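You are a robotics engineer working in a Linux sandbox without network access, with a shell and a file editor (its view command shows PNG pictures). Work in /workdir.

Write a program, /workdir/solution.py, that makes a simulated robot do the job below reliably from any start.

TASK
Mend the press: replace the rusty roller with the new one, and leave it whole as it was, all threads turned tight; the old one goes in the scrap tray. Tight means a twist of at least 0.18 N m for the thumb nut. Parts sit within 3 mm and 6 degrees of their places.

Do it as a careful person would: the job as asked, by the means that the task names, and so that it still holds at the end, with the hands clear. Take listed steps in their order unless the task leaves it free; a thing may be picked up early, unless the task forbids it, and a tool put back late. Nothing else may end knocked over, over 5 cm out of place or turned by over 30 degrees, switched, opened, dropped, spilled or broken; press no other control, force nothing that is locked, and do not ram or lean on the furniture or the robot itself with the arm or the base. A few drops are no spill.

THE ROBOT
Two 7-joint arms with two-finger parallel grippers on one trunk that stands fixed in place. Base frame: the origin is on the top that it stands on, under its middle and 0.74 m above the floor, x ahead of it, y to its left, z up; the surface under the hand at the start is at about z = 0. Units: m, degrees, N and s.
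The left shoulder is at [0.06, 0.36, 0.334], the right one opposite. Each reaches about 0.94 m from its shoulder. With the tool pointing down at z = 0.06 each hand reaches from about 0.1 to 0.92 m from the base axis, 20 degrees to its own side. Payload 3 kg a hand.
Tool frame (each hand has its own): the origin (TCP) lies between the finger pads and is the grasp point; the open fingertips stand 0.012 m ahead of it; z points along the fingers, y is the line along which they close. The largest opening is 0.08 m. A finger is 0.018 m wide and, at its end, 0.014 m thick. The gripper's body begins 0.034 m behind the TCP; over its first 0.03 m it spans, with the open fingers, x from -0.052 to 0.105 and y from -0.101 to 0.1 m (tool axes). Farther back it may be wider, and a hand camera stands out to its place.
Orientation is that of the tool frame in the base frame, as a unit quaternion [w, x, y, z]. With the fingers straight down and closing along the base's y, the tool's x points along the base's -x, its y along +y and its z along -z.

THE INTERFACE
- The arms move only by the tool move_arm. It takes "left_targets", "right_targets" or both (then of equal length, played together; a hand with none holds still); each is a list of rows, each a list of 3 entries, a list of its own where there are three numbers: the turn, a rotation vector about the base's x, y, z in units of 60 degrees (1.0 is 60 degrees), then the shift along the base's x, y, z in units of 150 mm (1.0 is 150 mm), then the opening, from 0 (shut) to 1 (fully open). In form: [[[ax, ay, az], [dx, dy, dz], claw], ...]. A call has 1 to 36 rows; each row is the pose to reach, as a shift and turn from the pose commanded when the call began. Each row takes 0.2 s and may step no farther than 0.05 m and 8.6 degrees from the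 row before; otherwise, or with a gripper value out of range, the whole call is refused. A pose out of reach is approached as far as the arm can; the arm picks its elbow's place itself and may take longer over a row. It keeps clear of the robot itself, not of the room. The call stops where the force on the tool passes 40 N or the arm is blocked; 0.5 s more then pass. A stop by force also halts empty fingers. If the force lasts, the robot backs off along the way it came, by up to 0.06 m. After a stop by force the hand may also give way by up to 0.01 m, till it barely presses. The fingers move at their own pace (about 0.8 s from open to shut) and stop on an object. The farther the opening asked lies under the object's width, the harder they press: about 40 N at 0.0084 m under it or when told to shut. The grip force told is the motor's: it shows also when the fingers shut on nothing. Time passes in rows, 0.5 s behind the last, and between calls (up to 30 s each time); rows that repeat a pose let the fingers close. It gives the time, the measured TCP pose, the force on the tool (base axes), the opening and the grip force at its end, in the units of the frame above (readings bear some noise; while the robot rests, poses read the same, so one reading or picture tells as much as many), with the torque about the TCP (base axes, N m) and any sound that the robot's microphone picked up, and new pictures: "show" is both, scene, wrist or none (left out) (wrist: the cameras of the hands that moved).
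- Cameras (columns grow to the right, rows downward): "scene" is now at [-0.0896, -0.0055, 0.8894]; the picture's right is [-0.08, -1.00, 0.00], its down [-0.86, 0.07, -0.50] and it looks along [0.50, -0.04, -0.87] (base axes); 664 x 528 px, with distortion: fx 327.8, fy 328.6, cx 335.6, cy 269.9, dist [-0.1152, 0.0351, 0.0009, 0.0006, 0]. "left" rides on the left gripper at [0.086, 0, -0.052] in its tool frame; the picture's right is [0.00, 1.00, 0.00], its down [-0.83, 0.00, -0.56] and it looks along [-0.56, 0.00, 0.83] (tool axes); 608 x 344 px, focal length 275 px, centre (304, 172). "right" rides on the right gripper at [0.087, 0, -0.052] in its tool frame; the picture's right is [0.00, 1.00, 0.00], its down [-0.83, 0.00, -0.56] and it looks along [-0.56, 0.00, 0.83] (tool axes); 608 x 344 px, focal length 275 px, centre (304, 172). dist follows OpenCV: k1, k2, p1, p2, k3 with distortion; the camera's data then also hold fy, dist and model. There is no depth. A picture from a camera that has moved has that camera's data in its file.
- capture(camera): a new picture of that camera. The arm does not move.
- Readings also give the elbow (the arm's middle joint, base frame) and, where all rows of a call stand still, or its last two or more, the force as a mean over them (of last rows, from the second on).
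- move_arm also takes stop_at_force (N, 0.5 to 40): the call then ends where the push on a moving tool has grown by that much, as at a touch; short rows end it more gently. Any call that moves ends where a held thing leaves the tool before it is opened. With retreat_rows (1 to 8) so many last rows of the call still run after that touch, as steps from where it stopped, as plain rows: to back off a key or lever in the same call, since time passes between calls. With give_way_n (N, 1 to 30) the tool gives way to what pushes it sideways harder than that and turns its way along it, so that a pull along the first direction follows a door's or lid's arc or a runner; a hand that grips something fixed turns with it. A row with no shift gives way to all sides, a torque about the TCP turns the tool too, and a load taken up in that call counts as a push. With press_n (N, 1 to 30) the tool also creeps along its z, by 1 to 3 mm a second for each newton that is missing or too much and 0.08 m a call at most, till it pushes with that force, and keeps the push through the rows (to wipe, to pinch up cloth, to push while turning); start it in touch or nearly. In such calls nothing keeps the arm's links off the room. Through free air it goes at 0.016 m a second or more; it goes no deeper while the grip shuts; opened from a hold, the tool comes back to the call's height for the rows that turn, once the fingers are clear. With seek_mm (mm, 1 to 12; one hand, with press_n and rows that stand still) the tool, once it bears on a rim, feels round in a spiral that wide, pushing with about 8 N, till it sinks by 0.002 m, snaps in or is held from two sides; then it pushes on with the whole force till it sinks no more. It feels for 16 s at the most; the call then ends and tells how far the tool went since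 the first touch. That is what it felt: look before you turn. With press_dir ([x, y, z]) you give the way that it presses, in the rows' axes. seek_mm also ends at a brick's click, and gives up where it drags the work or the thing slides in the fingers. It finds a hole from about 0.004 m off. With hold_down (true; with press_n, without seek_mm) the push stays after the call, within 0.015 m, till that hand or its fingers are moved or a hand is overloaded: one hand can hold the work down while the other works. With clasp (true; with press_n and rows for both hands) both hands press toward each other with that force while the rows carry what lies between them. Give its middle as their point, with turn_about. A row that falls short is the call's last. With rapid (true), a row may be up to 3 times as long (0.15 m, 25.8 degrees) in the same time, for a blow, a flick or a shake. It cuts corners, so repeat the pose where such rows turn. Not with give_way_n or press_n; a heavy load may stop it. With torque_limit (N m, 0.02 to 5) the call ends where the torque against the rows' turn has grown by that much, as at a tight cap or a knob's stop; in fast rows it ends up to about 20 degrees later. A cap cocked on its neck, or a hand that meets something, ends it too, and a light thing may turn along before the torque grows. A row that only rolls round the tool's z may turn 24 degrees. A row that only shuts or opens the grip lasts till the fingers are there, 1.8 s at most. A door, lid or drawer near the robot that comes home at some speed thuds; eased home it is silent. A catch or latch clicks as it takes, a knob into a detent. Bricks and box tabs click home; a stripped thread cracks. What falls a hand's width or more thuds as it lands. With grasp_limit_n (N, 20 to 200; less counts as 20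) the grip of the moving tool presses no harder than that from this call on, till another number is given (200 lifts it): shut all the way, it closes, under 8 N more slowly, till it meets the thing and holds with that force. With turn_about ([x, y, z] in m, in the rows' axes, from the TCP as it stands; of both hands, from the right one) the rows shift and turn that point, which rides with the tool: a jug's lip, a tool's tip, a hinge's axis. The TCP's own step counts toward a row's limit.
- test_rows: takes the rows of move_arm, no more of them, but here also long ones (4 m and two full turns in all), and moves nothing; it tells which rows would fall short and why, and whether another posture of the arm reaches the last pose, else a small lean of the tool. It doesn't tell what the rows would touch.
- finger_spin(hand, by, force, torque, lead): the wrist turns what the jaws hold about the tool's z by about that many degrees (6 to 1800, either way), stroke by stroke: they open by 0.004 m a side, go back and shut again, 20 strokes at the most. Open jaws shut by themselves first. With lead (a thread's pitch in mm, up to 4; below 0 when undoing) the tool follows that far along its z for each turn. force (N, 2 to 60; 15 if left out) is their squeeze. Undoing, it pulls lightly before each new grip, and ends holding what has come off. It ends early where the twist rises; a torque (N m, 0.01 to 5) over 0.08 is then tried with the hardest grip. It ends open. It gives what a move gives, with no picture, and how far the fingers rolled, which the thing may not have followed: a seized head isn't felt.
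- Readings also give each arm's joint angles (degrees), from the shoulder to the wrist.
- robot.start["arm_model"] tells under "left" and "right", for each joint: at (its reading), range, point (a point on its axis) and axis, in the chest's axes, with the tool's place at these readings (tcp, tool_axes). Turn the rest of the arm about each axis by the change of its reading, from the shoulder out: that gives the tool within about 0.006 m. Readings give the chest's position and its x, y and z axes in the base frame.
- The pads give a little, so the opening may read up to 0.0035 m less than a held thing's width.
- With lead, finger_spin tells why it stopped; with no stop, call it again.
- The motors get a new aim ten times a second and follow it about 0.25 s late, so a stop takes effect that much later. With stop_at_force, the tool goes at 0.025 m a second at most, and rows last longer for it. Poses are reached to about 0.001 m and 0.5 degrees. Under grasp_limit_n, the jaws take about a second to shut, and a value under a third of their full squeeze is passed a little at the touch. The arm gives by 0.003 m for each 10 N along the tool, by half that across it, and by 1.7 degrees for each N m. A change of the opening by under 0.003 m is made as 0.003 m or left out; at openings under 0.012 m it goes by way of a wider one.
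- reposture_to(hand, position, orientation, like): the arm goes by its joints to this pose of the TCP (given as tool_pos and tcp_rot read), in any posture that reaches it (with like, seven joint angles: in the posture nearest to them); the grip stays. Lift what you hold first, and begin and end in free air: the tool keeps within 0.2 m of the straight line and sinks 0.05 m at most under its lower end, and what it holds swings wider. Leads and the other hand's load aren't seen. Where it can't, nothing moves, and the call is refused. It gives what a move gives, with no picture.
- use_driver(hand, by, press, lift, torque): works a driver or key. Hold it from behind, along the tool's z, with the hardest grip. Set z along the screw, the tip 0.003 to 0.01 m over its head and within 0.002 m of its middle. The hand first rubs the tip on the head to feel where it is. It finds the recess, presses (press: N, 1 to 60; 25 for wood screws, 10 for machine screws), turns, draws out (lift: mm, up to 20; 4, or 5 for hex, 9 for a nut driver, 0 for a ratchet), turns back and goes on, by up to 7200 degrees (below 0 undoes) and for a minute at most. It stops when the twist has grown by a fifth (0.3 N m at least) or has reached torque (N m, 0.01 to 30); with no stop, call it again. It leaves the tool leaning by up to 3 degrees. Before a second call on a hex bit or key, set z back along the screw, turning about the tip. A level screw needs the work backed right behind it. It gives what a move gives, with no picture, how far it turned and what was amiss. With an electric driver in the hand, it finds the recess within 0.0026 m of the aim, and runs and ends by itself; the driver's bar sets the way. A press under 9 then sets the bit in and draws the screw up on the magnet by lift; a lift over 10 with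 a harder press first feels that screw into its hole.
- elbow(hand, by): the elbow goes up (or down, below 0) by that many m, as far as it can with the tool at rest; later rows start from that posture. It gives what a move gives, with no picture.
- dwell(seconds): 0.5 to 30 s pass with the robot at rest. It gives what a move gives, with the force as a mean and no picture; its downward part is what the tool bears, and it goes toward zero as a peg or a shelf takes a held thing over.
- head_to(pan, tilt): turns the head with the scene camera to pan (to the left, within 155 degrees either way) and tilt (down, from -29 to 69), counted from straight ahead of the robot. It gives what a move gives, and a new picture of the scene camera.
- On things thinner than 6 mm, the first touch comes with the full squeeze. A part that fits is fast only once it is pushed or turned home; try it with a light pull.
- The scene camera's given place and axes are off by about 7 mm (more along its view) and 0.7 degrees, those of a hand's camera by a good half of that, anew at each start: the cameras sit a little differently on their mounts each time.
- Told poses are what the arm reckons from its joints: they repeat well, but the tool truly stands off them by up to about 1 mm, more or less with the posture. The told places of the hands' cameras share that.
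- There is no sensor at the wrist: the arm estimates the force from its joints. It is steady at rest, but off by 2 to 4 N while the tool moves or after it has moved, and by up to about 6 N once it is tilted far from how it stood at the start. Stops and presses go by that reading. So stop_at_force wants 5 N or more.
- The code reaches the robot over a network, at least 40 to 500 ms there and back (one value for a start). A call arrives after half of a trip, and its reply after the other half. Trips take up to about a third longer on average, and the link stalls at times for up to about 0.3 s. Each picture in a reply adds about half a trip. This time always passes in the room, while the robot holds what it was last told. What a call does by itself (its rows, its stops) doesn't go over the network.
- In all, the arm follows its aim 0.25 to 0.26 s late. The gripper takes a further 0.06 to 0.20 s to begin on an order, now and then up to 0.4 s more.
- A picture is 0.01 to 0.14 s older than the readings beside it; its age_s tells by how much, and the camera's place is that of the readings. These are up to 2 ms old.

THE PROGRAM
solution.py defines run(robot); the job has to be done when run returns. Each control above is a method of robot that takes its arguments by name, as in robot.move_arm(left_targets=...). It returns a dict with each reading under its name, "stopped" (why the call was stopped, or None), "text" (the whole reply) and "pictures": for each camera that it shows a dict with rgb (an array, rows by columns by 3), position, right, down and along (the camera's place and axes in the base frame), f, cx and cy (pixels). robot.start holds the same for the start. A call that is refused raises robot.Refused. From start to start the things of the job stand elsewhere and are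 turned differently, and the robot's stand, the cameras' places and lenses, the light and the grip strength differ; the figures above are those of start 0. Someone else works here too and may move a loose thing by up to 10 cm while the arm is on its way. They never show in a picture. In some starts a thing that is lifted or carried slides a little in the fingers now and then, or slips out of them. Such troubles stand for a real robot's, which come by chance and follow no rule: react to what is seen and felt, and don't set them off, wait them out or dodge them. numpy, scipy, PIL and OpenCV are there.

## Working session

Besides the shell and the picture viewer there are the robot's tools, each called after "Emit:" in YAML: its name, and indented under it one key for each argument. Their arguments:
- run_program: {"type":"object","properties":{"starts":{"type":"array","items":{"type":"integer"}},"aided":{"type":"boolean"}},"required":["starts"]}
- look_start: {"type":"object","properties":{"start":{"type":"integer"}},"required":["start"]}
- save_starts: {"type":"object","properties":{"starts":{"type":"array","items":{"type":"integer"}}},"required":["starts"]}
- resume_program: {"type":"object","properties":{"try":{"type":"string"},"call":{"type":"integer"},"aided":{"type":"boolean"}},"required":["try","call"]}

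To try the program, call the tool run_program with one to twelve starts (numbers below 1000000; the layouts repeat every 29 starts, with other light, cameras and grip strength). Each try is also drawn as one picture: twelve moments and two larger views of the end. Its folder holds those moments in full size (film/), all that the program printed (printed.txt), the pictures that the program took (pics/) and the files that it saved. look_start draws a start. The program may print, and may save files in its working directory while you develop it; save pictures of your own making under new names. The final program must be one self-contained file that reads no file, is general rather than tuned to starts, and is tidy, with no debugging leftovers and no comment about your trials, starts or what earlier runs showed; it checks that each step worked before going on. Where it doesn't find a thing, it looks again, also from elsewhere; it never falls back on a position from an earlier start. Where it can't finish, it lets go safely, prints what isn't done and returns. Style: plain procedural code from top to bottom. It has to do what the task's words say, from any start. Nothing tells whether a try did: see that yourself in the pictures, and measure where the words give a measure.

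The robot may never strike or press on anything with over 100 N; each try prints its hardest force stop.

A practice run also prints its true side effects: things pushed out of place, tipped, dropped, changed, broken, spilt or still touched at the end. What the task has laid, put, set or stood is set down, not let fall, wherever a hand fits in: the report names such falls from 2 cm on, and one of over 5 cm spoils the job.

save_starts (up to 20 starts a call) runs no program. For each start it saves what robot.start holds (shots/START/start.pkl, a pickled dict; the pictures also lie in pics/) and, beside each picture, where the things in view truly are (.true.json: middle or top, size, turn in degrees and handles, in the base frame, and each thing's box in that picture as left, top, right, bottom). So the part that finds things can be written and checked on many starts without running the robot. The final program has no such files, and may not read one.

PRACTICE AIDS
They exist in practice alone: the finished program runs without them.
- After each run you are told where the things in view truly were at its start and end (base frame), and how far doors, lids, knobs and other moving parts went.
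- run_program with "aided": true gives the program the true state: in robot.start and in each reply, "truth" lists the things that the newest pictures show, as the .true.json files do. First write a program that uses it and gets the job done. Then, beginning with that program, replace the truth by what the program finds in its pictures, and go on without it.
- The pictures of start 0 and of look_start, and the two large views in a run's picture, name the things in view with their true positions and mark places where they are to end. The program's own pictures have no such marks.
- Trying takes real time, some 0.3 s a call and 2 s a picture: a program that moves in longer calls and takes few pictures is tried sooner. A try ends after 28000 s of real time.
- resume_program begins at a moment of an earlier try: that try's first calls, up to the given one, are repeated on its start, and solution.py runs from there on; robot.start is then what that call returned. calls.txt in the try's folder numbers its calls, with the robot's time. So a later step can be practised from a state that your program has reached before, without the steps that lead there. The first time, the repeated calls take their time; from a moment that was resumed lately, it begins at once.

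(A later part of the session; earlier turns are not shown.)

```bash
cd /workdir && cat src/c_motion.py src/d_look.py
```

```text
# ---------------------------------------------------------------- moving

def call(control, **arguments):
    """Works a control that gives readings. Tells why it stopped, if it did."""
    try:
        job.reply = getattr(job.robot, control)(**arguments)
    except job.robot.Refused as refusal:
        raise Setback(f'{control} was refused: {refusal}')
    return job.reply['stopped']


def reading(name):
    return job.reply[f'{job.hand}_{name}']


def measured():
    w, x, y, z = reading('tcp_rot')
    return pose(reading('tool_pos'), Rotation.from_quat([x, y, z, w]).as_rotvec())


def from_shoulder(place, hand):
    return place[..., :2] - job.reply['chest position'][:2] - job.arms[hand]['point'][0][:2]


def in_range(place, hand):
    distance = norm(from_shoulder(place, hand), axis=-1)
    return (distance > 0.31) & (distance < 0.78)


def easy_yaw(place):
    """The hand's turn at which the wrist stands in the middle of its range."""
    away = from_shoulder(place, job.hand)
    return np.arctan2(away[..., 1], away[..., 0]) + SIDES[job.hand] * np.mean(job.arms[job.hand]['range'][6]) * DEG


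def wrap(angle):
    return (angle + np.pi) % (2 * np.pi) - np.pi


def twist(tool):
    """How far a pose turns the wrist from the middle of its range."""
    return wrap(np.arctan2(-tool[..., 0, 1], tool[..., 1, 1]) - easy_yaw(tool[..., :3, 3]))


def wound():
    """How far the wrist stands from the middle of its range."""
    return SIDES[job.hand] * (reading('joint angles')[6] - np.mean(job.arms[job.hand]['range'][6])) * DEG


def course(goal):
    """The shift, lean and turn about the vertical that lead to a pose within the wrist's range."""
    winding = wrap(wound() + twist(goal) - twist(job.tool)) - wound()
    swing = winding + wrap(easy_yaw(goal[:3, 3]) - easy_yaw(job.tool[:3, 3]))
    return *between(job.tool, nudged(goal, turn=-swing * Z)), swing


def part_way(start, way, shares):
    shift, lean, swing = way
    return [nudged(nudged(start, share * shift, share * lean), turn=share * swing * Z) for share in shares]


def targets(path):
    """Tool poses as the rows of a call."""
    return {f'{job.hand}_targets': [[(turn / (60 * DEG)).tolist(), (shift / 0.15).tolist(), job.opening / 0.08]
                                    for shift, turn in (between(job.tool, tool) for tool in path)]}


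def move(path, **options):
    """Plays tool poses and keeps track of the commanded pose and of the held thing. Tells if it touched."""
    way = path[-1][:3, 3] - job.tool[:3, 3]
    stopped = call('move_arm', **targets(path), **options) or ''
    shift, turn = between(path[-1], measured())
    if 'as much as was asked' in stopped:
        job.tool = nudged(path[-1], way * (shift @ way) / (way @ way))
    elif stopped or norm(shift) > 4 * MM or norm(turn) > 3 * DEG:
        job.tool = measured()
    else:
        job.tool = nudged(path[-1], 0.25 * shift, 0.25 * turn)
    if job.held:
        thing = job.held
        thing.pose = measured() @ job.hold
        if 'left the tool' in stopped or reading('finger_gap') < 0.5 * job.span:
            job.held, thing.lost = None, True
            raise Setback(f'the {thing.name} slipped out of the fingers')
    if 'out of reach' in job.reply['text']:
        job.tool, job.cramped = measured(), True
        raise Setback('the arm fell short')
    if stopped and 'stop_at_force' not in options:
        raise Setback(f'the hand met something: {stopped}')
    return bool(stopped)


def line(goal):
    """Goes straight to a pose through free air, starting and ending softly."""
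    start, way = job.tool, course(goal)
    rows = 1.5 * max(norm(way[0]) / (0.035 if job.held else 0.047), (norm(way[1]) + abs(way[2])) / (8.2 * DEG))
    legs = int(rows / 27) + 1
    times = np.linspace(0, 1, int(rows / legs) + 3)[1:]
    for leg in range(legs):
        move(part_way(start, way, (leg + times ** 2 * (3 - 2 * times)) / legs))


def touch(shift, force=6, pace=3 * MM):
    """Shifts the hand slowly till it meets something. Tells whether it did."""
    legs = int(norm(shift) / pace / 35) + 1
    shares = np.linspace(0, 1, int(norm(shift) / pace / legs) + 2)[1:, None] / legs
    return any(move([nudged(job.tool, step) for step in shares * shift], stop_at_force=force) for _ in range(legs))


def hang(tool):
    """How far the fingers or the held thing reach below the tool centre."""
    if not job.held:
        return 0.015
    return max(0.015, tool[2, 3] - lowest(job.held, tool @ job.hold))


def raised(tool, level):
    return nudged(tool, max(0, level - tool[2, 3]) * Z)


def safe_level(goal):
    """The height at which the hand passes over all that is known to stand on its way to a pose."""
    start, way = job.tool, goal[:2, 3] - job.tool[:2, 3]
    if norm(way) < 0.01 and norm(between(start, goal)[1]) < 8 * DEG:
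        return 0
    path = np.array(part_way(start, course(goal), np.linspace(0, 1, 9)))
    level = max(start[2, 3], goal[2, 3], 0 if job.held else 0.22,
                max(path[:, 2, 3] + clash(path, job.opening, job.clutter)) + hang(goal))
    for thing in known(job.held):
        off = centre(thing)[:2] - start[:2, 3]
        if norm(off - way * np.clip(off @ way / (way @ way + 1e-9), 0, 1)) < thing.radius + 0.1:
            top = centre(thing)[2] + abs(thing.pose[2, :3]) @ thing.half
            level = max(level, top + max(hang(start), hang(goal)) + 0.015)
    return level


def reachable(goal):
    """Whether the arm can travel to a pose."""
    level = safe_level(goal)
    path = [raised(tool, level) for tool in part_way(job.tool, course(goal), np.linspace(0, 1, 7))]
    path += [raised(goal, (level + goal[2, 3]) / 2), goal]
    return level < 0.7 and 'fall short' not in job.robot.test_rows(**targets(path))['text']


def travel(goal, opening=0.08):
    """Goes up, across and down. Empty fingers take on the opening on the way across."""
    level = safe_level(goal)
    if job.tool[2, 3] < level - 3 * MM:
        line(raised(job.tool, level))
    if not job.held:
        job.opening = min(opening, 0.08)
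    if goal[2, 3] < level - 3 * MM:
        line(raised(goal, level))
    line(goal)


def set_jaws(opening):
    job.opening = min(opening, 0.08)
    move([job.tool] * 3)


def spin(nut, degrees, **options):
    """Turns a thumb nut in strokes that keep the wrist off its stops. Tells why it stopped, if it did."""
    line(nudged(job.tool, turn=(np.sign(degrees) * BACKSWING - wound()) * Z))
    stopped = call('finger_spin', hand=job.hand, by=degrees, lead=float(np.sign(degrees)), **options) or ''
    job.tool, job.opening = measured(), reading('finger_gap')
    if 'come off' not in stopped and job.opening < nut.width + 4 * MM:
        set_jaws(nut.width + 8 * MM)
    return stopped


def take_hand(hand):
    job.hand = hand
    job.tool, job.opening = measured(), min(0.08, reading('finger_gap'))


def unwind():
    """If the arm is cramped or its upper arm twisted, brings it to a plain posture high over the press."""
    if not job.cramped and abs(reading('joint angles')[2]) < 35:
        return
    place = job.press.pose[:3, 3] * (1, 1, 0) + 0.36 * Z
    for share in (0, 0.1, 0.2, 0.3):
        if job.tool[2, 3] < 0.28:
            with suppress(Setback):
                line(nudged(raised(job.tool, 0.3), share * (place - job.tool[:3, 3]) * (1, 1, 0)))
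    x, y, z, w = Rotation.from_matrix(aim(place, easy_yaw(place))[:3, :3]).as_quat()
    ahead, aside = from_shoulder(place, job.hand)
    call('reposture_to', hand=job.hand, position=place.tolist(), orientation=[w, x, y, z],
         like=[float(abs(np.arctan2(aside, ahead)) / DEG), -15, 0, 125, 0, 70, -45])
    job.tool, job.cramped = measured(), False


def rest():
    """Takes the hand in use out of the way."""
    travel(aim((0.33, 0.62 * SIDES[job.hand], 0.4)))


# ---------------------------------------------------------------- looking for things

def look():
    move([job.tool], show='wrist')
    held = [shape(job.held.solids, job.held.pose)] if job.held else []
    return make_view(job.reply['pictures'][job.hand], measured(), [fingers(measured(), reading('finger_gap')), *held])


def look_at(target, stands):
    """Pictures of a place from stands (turn of the wrist and lean in degrees, distance), or from near them."""
    views, heights = [], cv2.dilate(skyline(job.held), np.ones((9, 9)))
    for turn, pitch, distance in stands:
        turns = sorted(range(-135, 136, 15), key=lambda other: abs(other - turn))
        for farther, other in ((farther, other) for farther in (0, 0.07, 0.14) for other in turns[:9]):
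            tool = aim(target, easy_yaw(target) + other * DEG, pitch * DEG)
            tool = tool @ pose(-np.array([0.086, 0, -0.052]) - (distance + farther) * np.array([-0.56, 0, 0.83]))
            free = clash(tool[None], 0.08, heights)[0] < -hang(tool)
            near = norm(from_shoulder(tool[:3, 3], job.hand)) < 0.72
            if free and near and abs(twist(tool)) < 140 * DEG and reachable(tool):
                travel(tool)
                views.append(look())
                break
    if not views:
        raise NoView('the hand cannot get a view')
    return views


def teal_places(picture):
    """Where the largest teal patches of a scene picture lie, taken at half the press's height."""
    image = cv2.GaussianBlur(picture['rgb'].astype(np.float32), (0, 0), 0.7)
    _, _, stats, middles = cv2.connectedComponentsWithStats(np.uint8(colour_maps(image)[..., TEAL] > 0.5))
    lens = np.array([[picture['f'], 0, picture['cx']], [0, picture.get('fy', picture['f']), picture['cy']], Z])
    places = []
    for k in 1 + np.argsort(-stats[1:, cv2.CC_STAT_AREA])[:2]:
        right, down = cv2.undistortPoints(middles[k].reshape(1, 1, 2), lens, picture.get('dist')).ravel()
        ray = right * picture['right'] + down * picture['down'] + picture['along']
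        place = picture['position'] + ray * (0.11 - picture['position'][2]) / ray[2]
        if ray[2] < 0 and in_range(place, job.hand):
            places.append(place)
    return places


def place_camera(views):
    """Measures the camera's place on the hand by the finger pads, which stay sharp where pictures are blended."""
    blend = {**views[0].picture, 'rgb': np.mean([view.picture['rgb'] for view in views], 0)}
    view, pads = make_view(blend, views[0].tool, []), pads_model()
    found = []
    for pads.pose in scatter(view.tool, SHIFTED, 12):
        found.append((settle([view], pads, SHIFTED), pads.pose))
    pads.pose = max(found, key=lambda option: option[0])[1]
    fit([view], pads, SHIFTED)
    job.mounts[job.hand] = inv(pads.pose) @ camera(view)


def calibrate(place):
    """Finds the press near a place, and how the hand's camera sits. Gives the pictures."""
    press, former, mount = job.press, job.press.pose, job.mounts[job.hand]
    views = look_at(place * (1, 1, 0) + (press.middle[2] + 0.06) * Z,
                    [(-90, 0, 0.2), (0, -20, 0.22), (0, 30, 0.26), (90, 0, 0.2)])
    press.pose = None
    if len(views) > 2:
        place_camera(views)
        search(views, press, lying(press, place, 0.07, 15000), FLAT)
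        for reaches in ((10, 7, 5), (4, 3, 2, 2)):
            fit(views, press, FLAT + (0, 0, MM, 0, 0, 0), mount_slack=0.6 * DEG, reaches=reaches)
        if min(agreement([view], press) for view in views) > 0.4:
            return views
    press.pose, job.mounts[job.hand] = former, mount
    raise Setback('this is not the press')


def find_press():
    """Looks round with the head for the press, then measures it with the hand's camera."""
    for pan, tilt in ((0, 62), (0, 62), (30, 55), (-30, 55), (0, 40)):
        call('head_to', pan=pan, tilt=tilt)
        for place in teal_places(job.reply['pictures']['scene']):
            with suppress(Setback):
                return calibrate(place)
        rest()
    raise GiveUp('the press is nowhere to be seen')


def use_hand_for(*places):
    """Changes to the hand that reaches the places best, or else to the favoured one, unless a thing is held."""
    hand = max(SIDES, key=lambda hand: ([in_range(place, hand) for place in places], hand == job.favoured))
    if hand != job.hand and not job.held:
        rest()
        take_hand(hand)


def measure(thing, slack):
    """Looks closely and from three sides at a thing that has been spotted. Gives its agreement."""
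    views = look_at(centre(thing), [(side, 5, 0.15 + thing.radius) for side in (-90, 0, 90)])
    guesses = lying(thing, centre(thing), 0.02 + thing.radius / 2, 20000, askew=0.4 * thing.lost)
    search(views, thing, np.vstack([guesses, scatter(thing.pose, slack, 300)]), slack, tries=12)
    for level in (True, False) if thing.faces > 1 else ():
        search(views, thing, rolled(thing, level), slack, tries=12)
    fit(views, thing, slack)
    quality = agreement(views, thing)
    if quality > 0.45:
        map_table(views)
    return quality


def find(thing):
    """Looks for a thing where it was last, then all over the table."""
    last = job.press.pose if thing.pose is None else thing.pose
    slack, thing.lost = (FREE, True) if hasattr(thing, 'seat') else (FLAT, False)
    around = [(0, -0.2), (0, 0.2), (-0.15, 0), (0.15, 0), (0.1, -0.45), (0, 0.45), (0.25, -0.25)]
    places = [last[:3, 3]] * 2 + [apply(job.press.pose, np.array([u, v, 0])) for u, v in around] + [last[:3, 3]]
    best, found, before = 0.45, None, thing.pose
    use_hand_for(last[:3, 3])
    for k, place in enumerate(places, job.setbacks):
        place = place * (1, 1, 0) + 0.04 * Z
        try:
            views = look_at(place, [((60, -60, 0)[k % 3], 20, 0.34 - 0.04 * (k % 2))])
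            map_table(views)
            guesses = [lying(thing, place, reach, 30000, askew=0.2 * thing.lost) for reach in (0.1, 0.27)]
            if hasattr(thing, 'seat'):
                guesses.append(pose(np.linspace(0, thing.rim, 8)[:, None] * Z) @ job.press.pose @ thing.seat)
            if search(views, thing, np.vstack(guesses), slack, tries=8) > 0.2:
                quality = measure(thing, slack)
                if quality > best:
                    best, found = quality, thing.pose
        except NoView:
            pass
        finally:
            thing.pose = before
        if best > 0.6:
            break
    if found is None:
        raise Setback(f'the {thing.name} is nowhere to be seen')
    thing.pose, thing.lost = nearest(thing, found, last), False


def still_there(thing, view):
    """Brings a resting thing's pose up to date, and tells whether it lay where it was thought to lie."""
    before = thing.pose
    quality = search([view], thing, scatter(before, np.array([0.05, 0.05, 0, 0, 0, 15 * DEG]), 5000), FLAT, tries=3)
    if quality > 0.4 and apart(thing, before, thing.pose) < 8 * MM:
        thing.pose = nearest(thing, thing.pose, before)
        return True
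    thing.pose = before
    find(thing)
    return False


def check_on(thing):
    """Goes to look whether a thing lies where it is thought to lie."""
    return still_there(thing, look_at(centre(thing), [(0, 0, 0.15 + thing.radius)])[0])


def check_hold(view, ignore=0.0):
    """Measures how the held thing sits in the fingers, or marks it lost. A change under ignore is taken for noise."""
    thing, tool = job.held, measured()
    for slack in (HELD, 2.5 * HELD, FREE, 2 * FREE):
        thing.pose = tool @ job.hold
        thing.lost = settle([view], thing, slack, tool[:3, :3]) < 0.45
        if not thing.lost:
            break
    if not thing.lost and apart(thing, tool @ job.hold, thing.pose) > ignore:
        job.hold = inv(tool) @ thing.pose
    thing.pose = tool @ job.hold


def survey():
    """Finds the press, the scrap tray and the new roller, and maps the free places around them."""
    take_hand('left')
    find_press()
    rest()
    take_hand('right')
    views = find_press()
    wide = [view for side in (-0.2, 0.2) for view in look_at(apply(job.press.pose, side * Y), [(0, 25, 0.4)])]
    either_way, qualities = job.press.pose @ job.press.twins, []
    for job.press.pose in either_way:
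        qualities.append(agreement(wide, job.press))
    job.press.pose = either_way[np.argmax(qualities)]
    map_table(views + wide)
    for thing in (job.tray, job.new):
        guesses = lying(thing, job.press.pose[:3, 3], 0.36, 100000)
        on_mat = on_map(depth_in(job.floor == job.floor.max()), guesses[:, :3, 3]) > thing.half[0] + 2 * CELL
        seen = search(wide, thing, guesses[on_mat], FLAT, tries=8) > 0.4
        thing.pose = nearest(thing, thing.pose, job.press.pose) if seen else None


def locate(thing):
    if thing.pose is None:
        find(thing)
```

```bash
cd /workdir && cat src/e_task.py
```

```text
# ---------------------------------------------------------------- taking and putting

def stances(thing, holds, gap, most, step):
    """For each of a stack of holds, the lean of the hand that sets the thing down most upright. Angles in degrees."""
    pitches, rolls = np.mgrid[-30:61:step, -36:37:step].reshape(2, -1) * DEG
    tools = aim(0 * Z, 0, pitches) @ pose(turn=rolls[:, None] * X)
    tools = tools[tools[:, 2, 2] < -np.cos(most * DEG)]
    corners = thing.creases[0][ConvexHull(thing.creases[0]).vertices]
    room = apply(tools, hand_points(gap))[..., 2].min(1) - (apply(holds, corners) @ tools[:, 2, :3].T).min(1)
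    merit = upright(thing, tools @ holds[:, None]) - 0.02 * tools[:, 2, 2] + 200 * np.minimum(room - 1.5 * MM, 0)
    return tools[merit.argmax(1)]


def pinch(thing, grips):
    """Centres grips on a part. Gives them, its widths there, and the share of the pads that bears on it."""
    pad = np.mgrid[-9:9:8j, 0:1, -8:12:9j].reshape(3, -1).T * MM
    gaps = np.array([cast([shape(thing.solids)], apply(grips, pad - 0.04 * side * Y).reshape(-1, 3),
                          np.repeat(side * grips[:, :3, 1], len(pad), 0))[0] for side in (1, -1)])
    gaps = np.minimum(gaps, 1).reshape(2, len(grips), len(pad))
    one, other = least = gaps.min(2)
    bearing = (gaps < least[..., None] + 0.7 * MM).all(0)[:, norm(pad - 2 * MM * Z, axis=1) < 8 * MM].mean(1)
    return grips @ pose((one - other)[:, None] / 2 * Y), 0.08 - one - other, bearing


def crowding(tools, widths, heights):
    """A cost for tool poses in which the open hand comes near what stands on the table."""
    into, near = (clash(tools, widths + GAPE, layer) + MM for layer in (heights, cv2.dilate(heights, np.ones((3, 3)))))
    return 3000 * into.clip(0) + 300 * near.clip(0, 0.01)


def judge(thing, grips, heights):
    """Those of many grips that can hold a part where it lies, its widths there, and their costs.

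    The cheapest let the hand turn the part most of the way upright. Only a small part may be taken askew.
    """
    grips, widths, bearing = pinch(thing, grips[(thing.pose @ grips)[:, 2, 2] < -0.55])
    off = norm(apply(inv(grips), thing.middle[None])[:, 0] - 4 * MM * Z, axis=1)
    good = np.flatnonzero((widths > MM) & (widths < 0.066) & ((bearing > 0.15) | (off < 6 * MM)))
    hands = apply(grips[good], hand_points(widths[good] + GAPE))
    good = good[~within(thing.solids, hands.reshape(-1, 3), MM).reshape(hands.shape[:2]).any(1)]
    costs = (2 * ramp(bearing, 0.6, 0) + 8 * (bearing < 0.15) + 60 * off)[good]
    grips, widths, holds, tools = grips[good], widths[good], inv(grips[good]), thing.pose @ grips[good]
    costs += 12 * np.arccos(upright(thing, stances(thing, holds, 0.04, 52, 4) @ holds).clip(-1, 1))
    return grips, widths, costs + 8 + 4 * tools[:, 2, 2] + crowding(tools, widths, heights)


def makeshift_grips(thing, heights, count=20000):
    """Grips for a part that lies badly, with widths and costs: random ones, then more near the best of them."""
    draw = job.random
    spots = pose(thing.middle + draw.triangular(-1.5, 0, 1.5, (count, 3)) * thing.half)
    jaws = pose(turn=draw.choice([0 * Z, Z, X], count) * 90 * DEG)
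    leans = pose(turn=draw.uniform(-np.pi, np.pi, (count, 1)) * Y)
    wobble = pose(turn=draw.normal(size=(count, 3)) * 30 * DEG * draw.integers(2, size=(count, 1)))
    grips = draw.choice(thing.twins, count) @ spots @ jaws @ leans @ wobble
    found = [judge(thing, grips, heights)]
    for scale in (1, 1, 0.5):
        grips, _, costs = found[-1]
        best = np.tile(grips[np.argsort(costs)[:60]], (30, 1, 1))
        best = np.vstack([best, best @ pose(turn=np.pi * Z)])
        shifts, turns = draw.normal(size=(2, len(best), 3)) * scale
        turns[draw.random(len(best)) < 0.6] *= Y
        found.append(judge(thing, best @ pose(shifts * 3 * MM, turns * 12 * DEG), heights))
    return found


def best_hold(thing, place):
    """The part's pose in the tool frame and its width there, for the grip that best suits how it lies."""
    grips = pose(turn=np.arange(0, 360, 15 if thing.round_about == 2 else 180)[:, None] * DEG * Z) @ thing.grip
    costs = (thing.round_about is None) * (twist(job.press.pose @ thing.seat @ grips) / (150 * DEG)) ** 4
    widths, heights = np.full(len(grips), thing.width), skyline(thing)
    if not thing.seated:
        proper = grips, widths, costs + crowding(place @ grips, widths, heights)
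        grips, widths, costs = map(np.concatenate, zip(proper, *makeshift_grips(thing, heights)))
    tools = place @ grips
    costs += (twist(tools) / (130 * DEG)) ** 4 + job.setbacks * np.sin(7 * twist(tools) + job.setbacks) / 8
    free = (costs < 100) & (tools[:, 2, 2] < -0.55) & (clash(tools @ pose(-HOVER * Z), widths + GAPE, heights) < 0)
    for _ in range(25):
        k = np.where(free, costs, np.inf).argmin()
        if free[k] and reachable(tools[k]):
            return inv(grips[k]), widths[k]
        free &= np.einsum('nij,ij->n', tools[:, :3, :3], tools[k, :3, :3]) < 2.95
    job.cramped = True
    raise Setback(f'the hand cannot get at the {thing.name}')


def lift(height, way=Z):
    """Raises the hand in a straight line, giving way where it binds."""
    level = job.tool[:3, 3] @ way + height
    for _ in range(4):
        place = measured()[:3, 3]
        if not touch(place + (level - place @ way) * way - job.tool[:3, 3], 14, 4.5 * MM):
            return
    raise Setback('the hand is caught')


def back_off():
    """Takes the empty fingers far enough from a thing to see it."""
    lift(HOVER / 2, -job.tool[:3, 2])
    line(job.tool @ pose(-HOVER / 2 * Z))


def miss(thing, words):
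    back_off()
    thing.lost = True
    raise Setback(words)


def reach_for(thing):
    """Hovers over a part till it is seen to lie still, and lowers the open fingers round it."""
    for _ in range(5):
        if thing.lost:
            find(thing)
        place = job.press.pose @ thing.seat if thing.seated else nearest(thing, thing.pose, job.press.pose)
        use_hand_for(place[:3, 3], job.press.pose[:3, 3])
        if not thing.seated:
            thing.pose = place
            check_on(job.press)
        hold, width = best_hold(thing, place)
        travel(place @ inv(hold) @ pose(-HOVER * Z), width + GAPE)
        if still_there(job.press if thing.seated else thing, look()):
            break
    else:
        raise Setback(f'the {thing.name} does not lie still')
    if thing.seated:
        set_seated(thing, False)
    tool = thing.pose @ inv(hold)
    line(tool @ pose((0.01 - HOVER) * Z))
    for _ in range(3):
        touch(tool[:3, 3] - job.tool[:3, 3], 8, 4.5 * MM)
        if norm(job.tool[:3, 3] - tool[:3, 3]) < 3 * MM:
            return hold, width
    miss(thing, f'the fingers met something on their way to the {thing.name}')


def on_stud(thing):
    """Whether the thing is a thumb nut that sits on its stud."""
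    x, y, z = thing.pose[:3, 3] - (job.press.pose @ thing.seat)[:3, 3]
    return thing.entry > 0 and np.hypot(x, y) < 4 * MM and z < thing.rim - 2 * MM


def unscrew(nut):
    stopped = ''
    for _ in range(6):
        stopped = stopped or spin(nut, -720, force=30, torque=0.6)
    if 'come off' not in stopped:
        miss(nut, f'the {nut.name} does not come off')


def take(thing):
    """Grips a part, unscrews it if need be, and lifts it clear."""
    hold, width = reach_for(thing)
    if on_stud(thing):
        unscrew(thing)
    set_jaws(0)
    if not 0.4 * width < reading('finger_gap') < width + 4 * MM:
        set_jaws(width + GAPE)
        miss(thing, f'the fingers did not get the {thing.name}')
    job.held, job.hold, job.span = thing, hold, reading('finger_gap')
    lift(thing.rim + 5 * MM)
    check_hold(look())


def release():
    job.held = None
    set_jaws(job.span + 9 * MM)
    back_off()


def set_down(place):
    """Lowers the held thing to a place till it bears, and lets go."""
    thing = job.held
    travel(nudged(place @ inv(job.hold), 0.03 * Z))
    check_hold(look())
    line(nudged(place @ inv(job.hold), 0.025 * Z))
    for _ in range(2):
        touch((place[2, 3] - thing.pose[2, 3] - 8 * MM) * Z)
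        if thing.pose[2, 3] > place[2, 3] + 3 * MM:
            check_hold(look())
        if thing.pose[2, 3] < place[2, 3] + (0.012 if thing.lost else 4 * MM):
            thing.pose = nudged(place, (thing.pose[:3, 3] - place[:3, 3]) * (1, 1, 0))
            release()
            return
    job.bare &= norm(job.cells[..., :2] - place[:2, 3], axis=2) > 0.03
    lift(0.02)
    raise Setback(f'something lies under the {thing.name}')


def parking(thing):
    """A free place for the held thing, on the mat if there is one, near the press and with room for the hand."""
    unused, heights = tops(thing) == -np.inf, cv2.dilate(skyline(thing), np.ones((5, 5)))
    footprint = np.mgrid[-1:1:5j, -1:1:9j, -1:1:2j].reshape(3, -1).T * thing.half + thing.middle
    sides = pose(turn=np.arange(4)[:, None] * 90 * DEG * Z) @ nudged(job.press.pose, -job.press.pose[:3, 3])
    for most, ground in ((most, ground) for most in (52, 30) for ground in (job.bare, job.open & ~job.mat)):
        stance = stances(thing, job.hold[None], job.span + GAPE, most, 1)[0]
        stance[:3, 3] = -apply(stance @ job.hold, thing.middle) * (1, 1, 0) - lowest(thing, stance @ job.hold) * Z
        room = depth_in(ground & unused)
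        spots = (job.cells + job.floor[..., None] * Z)[::2, ::2][room[::2, ::2] > thing.half.min()]
        spots = spots[in_range(spots, job.hand)]
        tools = (pose(spots)[:, None] @ sides @ stance).reshape(-1, 4, 4)
        clearance = on_map(room, apply(tools @ job.hold, footprint)).min(1)
        merit = np.minimum(clearance, 0.028 + 0.01 * job.setbacks) - 0.04 * norm(tools[:, :2, 3] - job.press.pose[:2, 3], axis=1)
        merit -= 0.01 * (twist(tools) / (130 * DEG)) ** 4
        free = np.flatnonzero((clearance > CELL) & (abs(twist(tools)) < 140 * DEG))
        free = free[clash(tools[free], job.span + GAPE, heights) < 2 * MM]
        for k in free[np.argsort(-merit[free])][:400:20]:
            if reachable(tools[k]):
                return tools[k] @ job.hold
    job.cramped = True
    raise Setback(f'there is no free place for the {thing.name}')


def park():
    """Sets the held thing down in a free place. If it is not upright there, it tips over by itself."""
    thing = job.held
    set_down(parking(thing))
    if thing.lost or upright(thing, thing.pose) < np.cos(8 * DEG):
        find(thing)
    else:
        still_there(thing, look())


def sink(thing, level):
    """Lowers the held part till it bears, going along with what guides it. Gives its height over the level."""
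    aside, height = 0 * Z, thing.pose[2, 3] - level
    for _ in range(5):
        if not touch(aside - (height + 9 * MM) * Z):
            lift(thing.rim + 0.012)
            raise Setback(f'the {thing.name} found nothing to rest on')
        check_hold(look(), ignore=2 * MM)
        before, height = height, thing.pose[2, 3] - level
        if height < 2.5 * MM or height > before - MM or thing.rim - 6 * MM < height + thing.entry < thing.rim + 2 * MM:
            break
        aside = 1.5 * (measured()[:3, 3] - job.tool[:3, 3]) * (1, 1, 0)
    return height


def check_grip(thing):
    """Makes sure that the held part sits in the fingers as the work on the press needs it."""
    (x, _, z), turn = between(nearest(thing, inv(thing.grip), job.hold), job.hold)
    if thing.lost or abs(x) > 4 * MM or abs(z - 2 * MM) > 5 * MM or norm(turn) > 8 * DEG:
        raise Setback(f'the {thing.name} has to be set down and taken afresh')


def line_up(thing):
    """Brings the held part over its seat, measures both again where they can be seen, and gives the seat."""
    check_grip(thing)
    for _ in range(4):
        seat = job.press.pose @ thing.seat
        if thing.round_about or abs(twist(seat @ inv(job.hold))) > 150 * DEG:
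            yaw = easy_yaw(seat[:3, 3]) + (BACKSWING if thing.entry else 0)
            seat = nearest(thing, seat, aim(seat[:3, 3], yaw) @ job.hold)
        clear = centre(job.press)[2] + job.press.half[2] + thing.half[2] - thing.middle[2] + 0.012
        travel(nudged(seat @ inv(job.hold), (clear - seat[2, 3]) * Z))
        view, before = look(), job.press.pose
        check_hold(view)
        check_grip(thing)
        hides_press = thing.half[0] > 0.02
        if hides_press or still_there(job.press, view):
            return job.press.pose @ inv(before) @ seat
    raise Setback('the press does not stand still')


def insert(thing):
    """Feels the held part into its seat. Each miss makes the offsets near it less likely."""
    lever = thing.half[1]
    for _ in range(2):
        seat = line_up(thing)
        scale = job.random.choice([1, 1, 2], (600, 1))
        offsets = job.random.normal(size=(600, 3)) * scale * (MM, MM, 0.4 * DEG * lever)
        offsets[0], belief = 0, np.ones(600)
        catches = np.exp(-(norm(offsets[:, None] - offsets, axis=2) / MM) ** 2)
        for attempt in range(14):
            x, y, turn = offsets[(catches @ belief).argmax() if attempt else 0]
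            over = nudged(seat, (x, y, thing.rim + 3 * MM), turn / lever * Z) @ inv(job.hold)
            line(raised(over, job.tool[2, 3]))
            height = sink(thing, seat[2, 3] + thing.entry)
            if height < 2.5 * MM:
                return
            shift, turn = between(seat, thing.pose)
            belief *= 1 - 0.85 * np.exp(-(norm(offsets - (*shift[:2], turn[2] * lever), axis=1) / MM) ** 2)
            lift(max(2 * MM, thing.rim + 3 * MM - thing.entry - height))
    raise Setback(f'the {thing.name} does not go in')


def tighten(nut):
    """Screws the held nut down till the twist rises, and checks that it has come down on the plate."""
    job.held = None
    seat, height = job.press.pose @ nut.seat, nut.entry
    for _ in range(6):
        stopped = spin(nut, 720, torque=TIGHT)
        nut.pose = nudged(seat, max(0, height - 2 * MM) * Z)
        place = job.tool[:3, 3] * (1, 1, 0) + (nut.pose @ nut.grip)[2, 3] * Z
        line(aim(place, easy_yaw(place) + BACKSWING))
        settle([look()], nut, np.array([0.7 * MM, 0.7 * MM, 2 * MM, 0, 0, 0]))
        height = nut.pose[2, 3] - seat[2, 3]
        if stopped:
            break
    if 'torque asked' not in stopped or height > 2 * MM:
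        miss(nut, f'the {nut.name} did not screw down')
    back_off()


# ---------------------------------------------------------------- the steps of the job

def take_off(thing):
    take(thing)
    park()


def in_tray(thing):
    return (abs(apply(inv(job.tray.pose), centre(thing)) - job.tray.middle) < (0.03, 0.04, 0.015)).all()


def scrap(thing):
    take(thing)
    check_grip(thing)
    for _ in range(4):
        bed = nearest(thing, job.tray.pose @ pose(0.02 * Z), aim(0 * Z, easy_yaw(centre(job.tray))) @ job.hold)
        travel(nudged(bed @ inv(job.hold), (HOVER + 0.04) * Z) @ pose(0.03 * X))
        if still_there(job.tray, look()):
            break
    else:
        raise Setback('the scrap tray does not stand still')
    set_down(nearest(thing, job.tray.pose @ pose(0.02 * Z), bed))
    still_there(thing, look())
    if not in_tray(thing):
        raise Setback(f'the {thing.name} is not in the scrap tray')


def confirm_scrapped(thing):
    if not check_on(thing):
        check_on(job.tray)
    if not in_tray(thing):
        scrap(thing)


def put_on(thing):
    take(thing)
    insert(thing)
    if thing.entry:
        tighten(thing)
    else:
        release()
    thing.pose = job.press.pose @ thing.seat
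    quality = settle([look()], thing, FREE / 3)
    if quality < 0.3 or apart(thing, job.press.pose @ thing.seat, thing.pose) > 5 * MM:
        thing.lost = True
        raise Setback(f'the {thing.name} is not seen in its seat')
    thing.lost = False
    set_seated(thing, True)


def insist(step, thing):
    """Does a step. After a setback, it puts down what it holds, looks round again and begins anew."""
    for job.setbacks in range(14):
        job.favoured = 'left' if job.setbacks % 5 > 2 else 'right'
        try:
            unwind()
            if job.held:
                park()
            if thing.lost:
                find(thing)
            return step(thing)
        except Setback as setback:
            print(f'Trying again: {setback}.')
    raise GiveUp(f'the {thing.name} cannot be dealt with')


def let_go():
    """Sets down what the hand holds, in a free place if there is one, and takes the hand away."""
    for attempt in range(5):
        with suppress(Setback):
            if job.held and attempt < 3:
                unwind()
                park()
            while job.held:
                level = job.tool[2, 3]
                if not touch(-level * Z, 10) or job.tool[2, 3] > level - 2 * MM:
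                    release()
            if attempt:
                unwind()
            return rest()
    print('Not done: the hand could not be taken clear.')


def set_up(robot):
    job.robot, job.reply, job.held, job.random = robot, robot.start, None, np.random.default_rng(0)
    job.arms, job.cramped, job.setbacks, job.mounts = robot.start['arm_model'], False, 0, {}
    for job.hand in SIDES:
        picture = robot.start['pictures'][job.hand]
        told = pose(picture['position'])
        told[:3, :3] = np.array([picture['right'], picture['down'], picture['along']]).T
        job.mounts[job.hand] = inv(measured()) @ told
    make_things()
    blank_map()


def steps():
    out = [(locate, thing, f'find the {thing.name}') for thing in [job.tray, job.new]]
    out += [(take_off, thing, f'take off the {thing.name}') for thing in [job.cover, *job.nuts, job.plate, *job.blocks]]
    out.append((scrap, job.old, 'put the rusty roller in the scrap tray'))
    out += [(put_on, thing, f'put on the {thing.name}')
            for thing in [job.new, *job.blocks[::-1], job.plate, *job.nuts[::-1], job.cover]]
    return out + [(confirm_scrapped, job.old, 'see that the rusty roller lies in the scrap tray')]


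def run(robot):
    set_up(robot)
    left = steps()
    try:
        for hand in ('left', 'right'):
            take_hand(hand)
            rest()
        survey()
        while left:
            insist(*left[0][:2])
            left.pop(0)
        print('The press is mended.')
    except Exception as reason:
        print(f'Stopping: {reason}. Not done: {"; ".join(words for _, _, words in left)}.')
    let_go()
```

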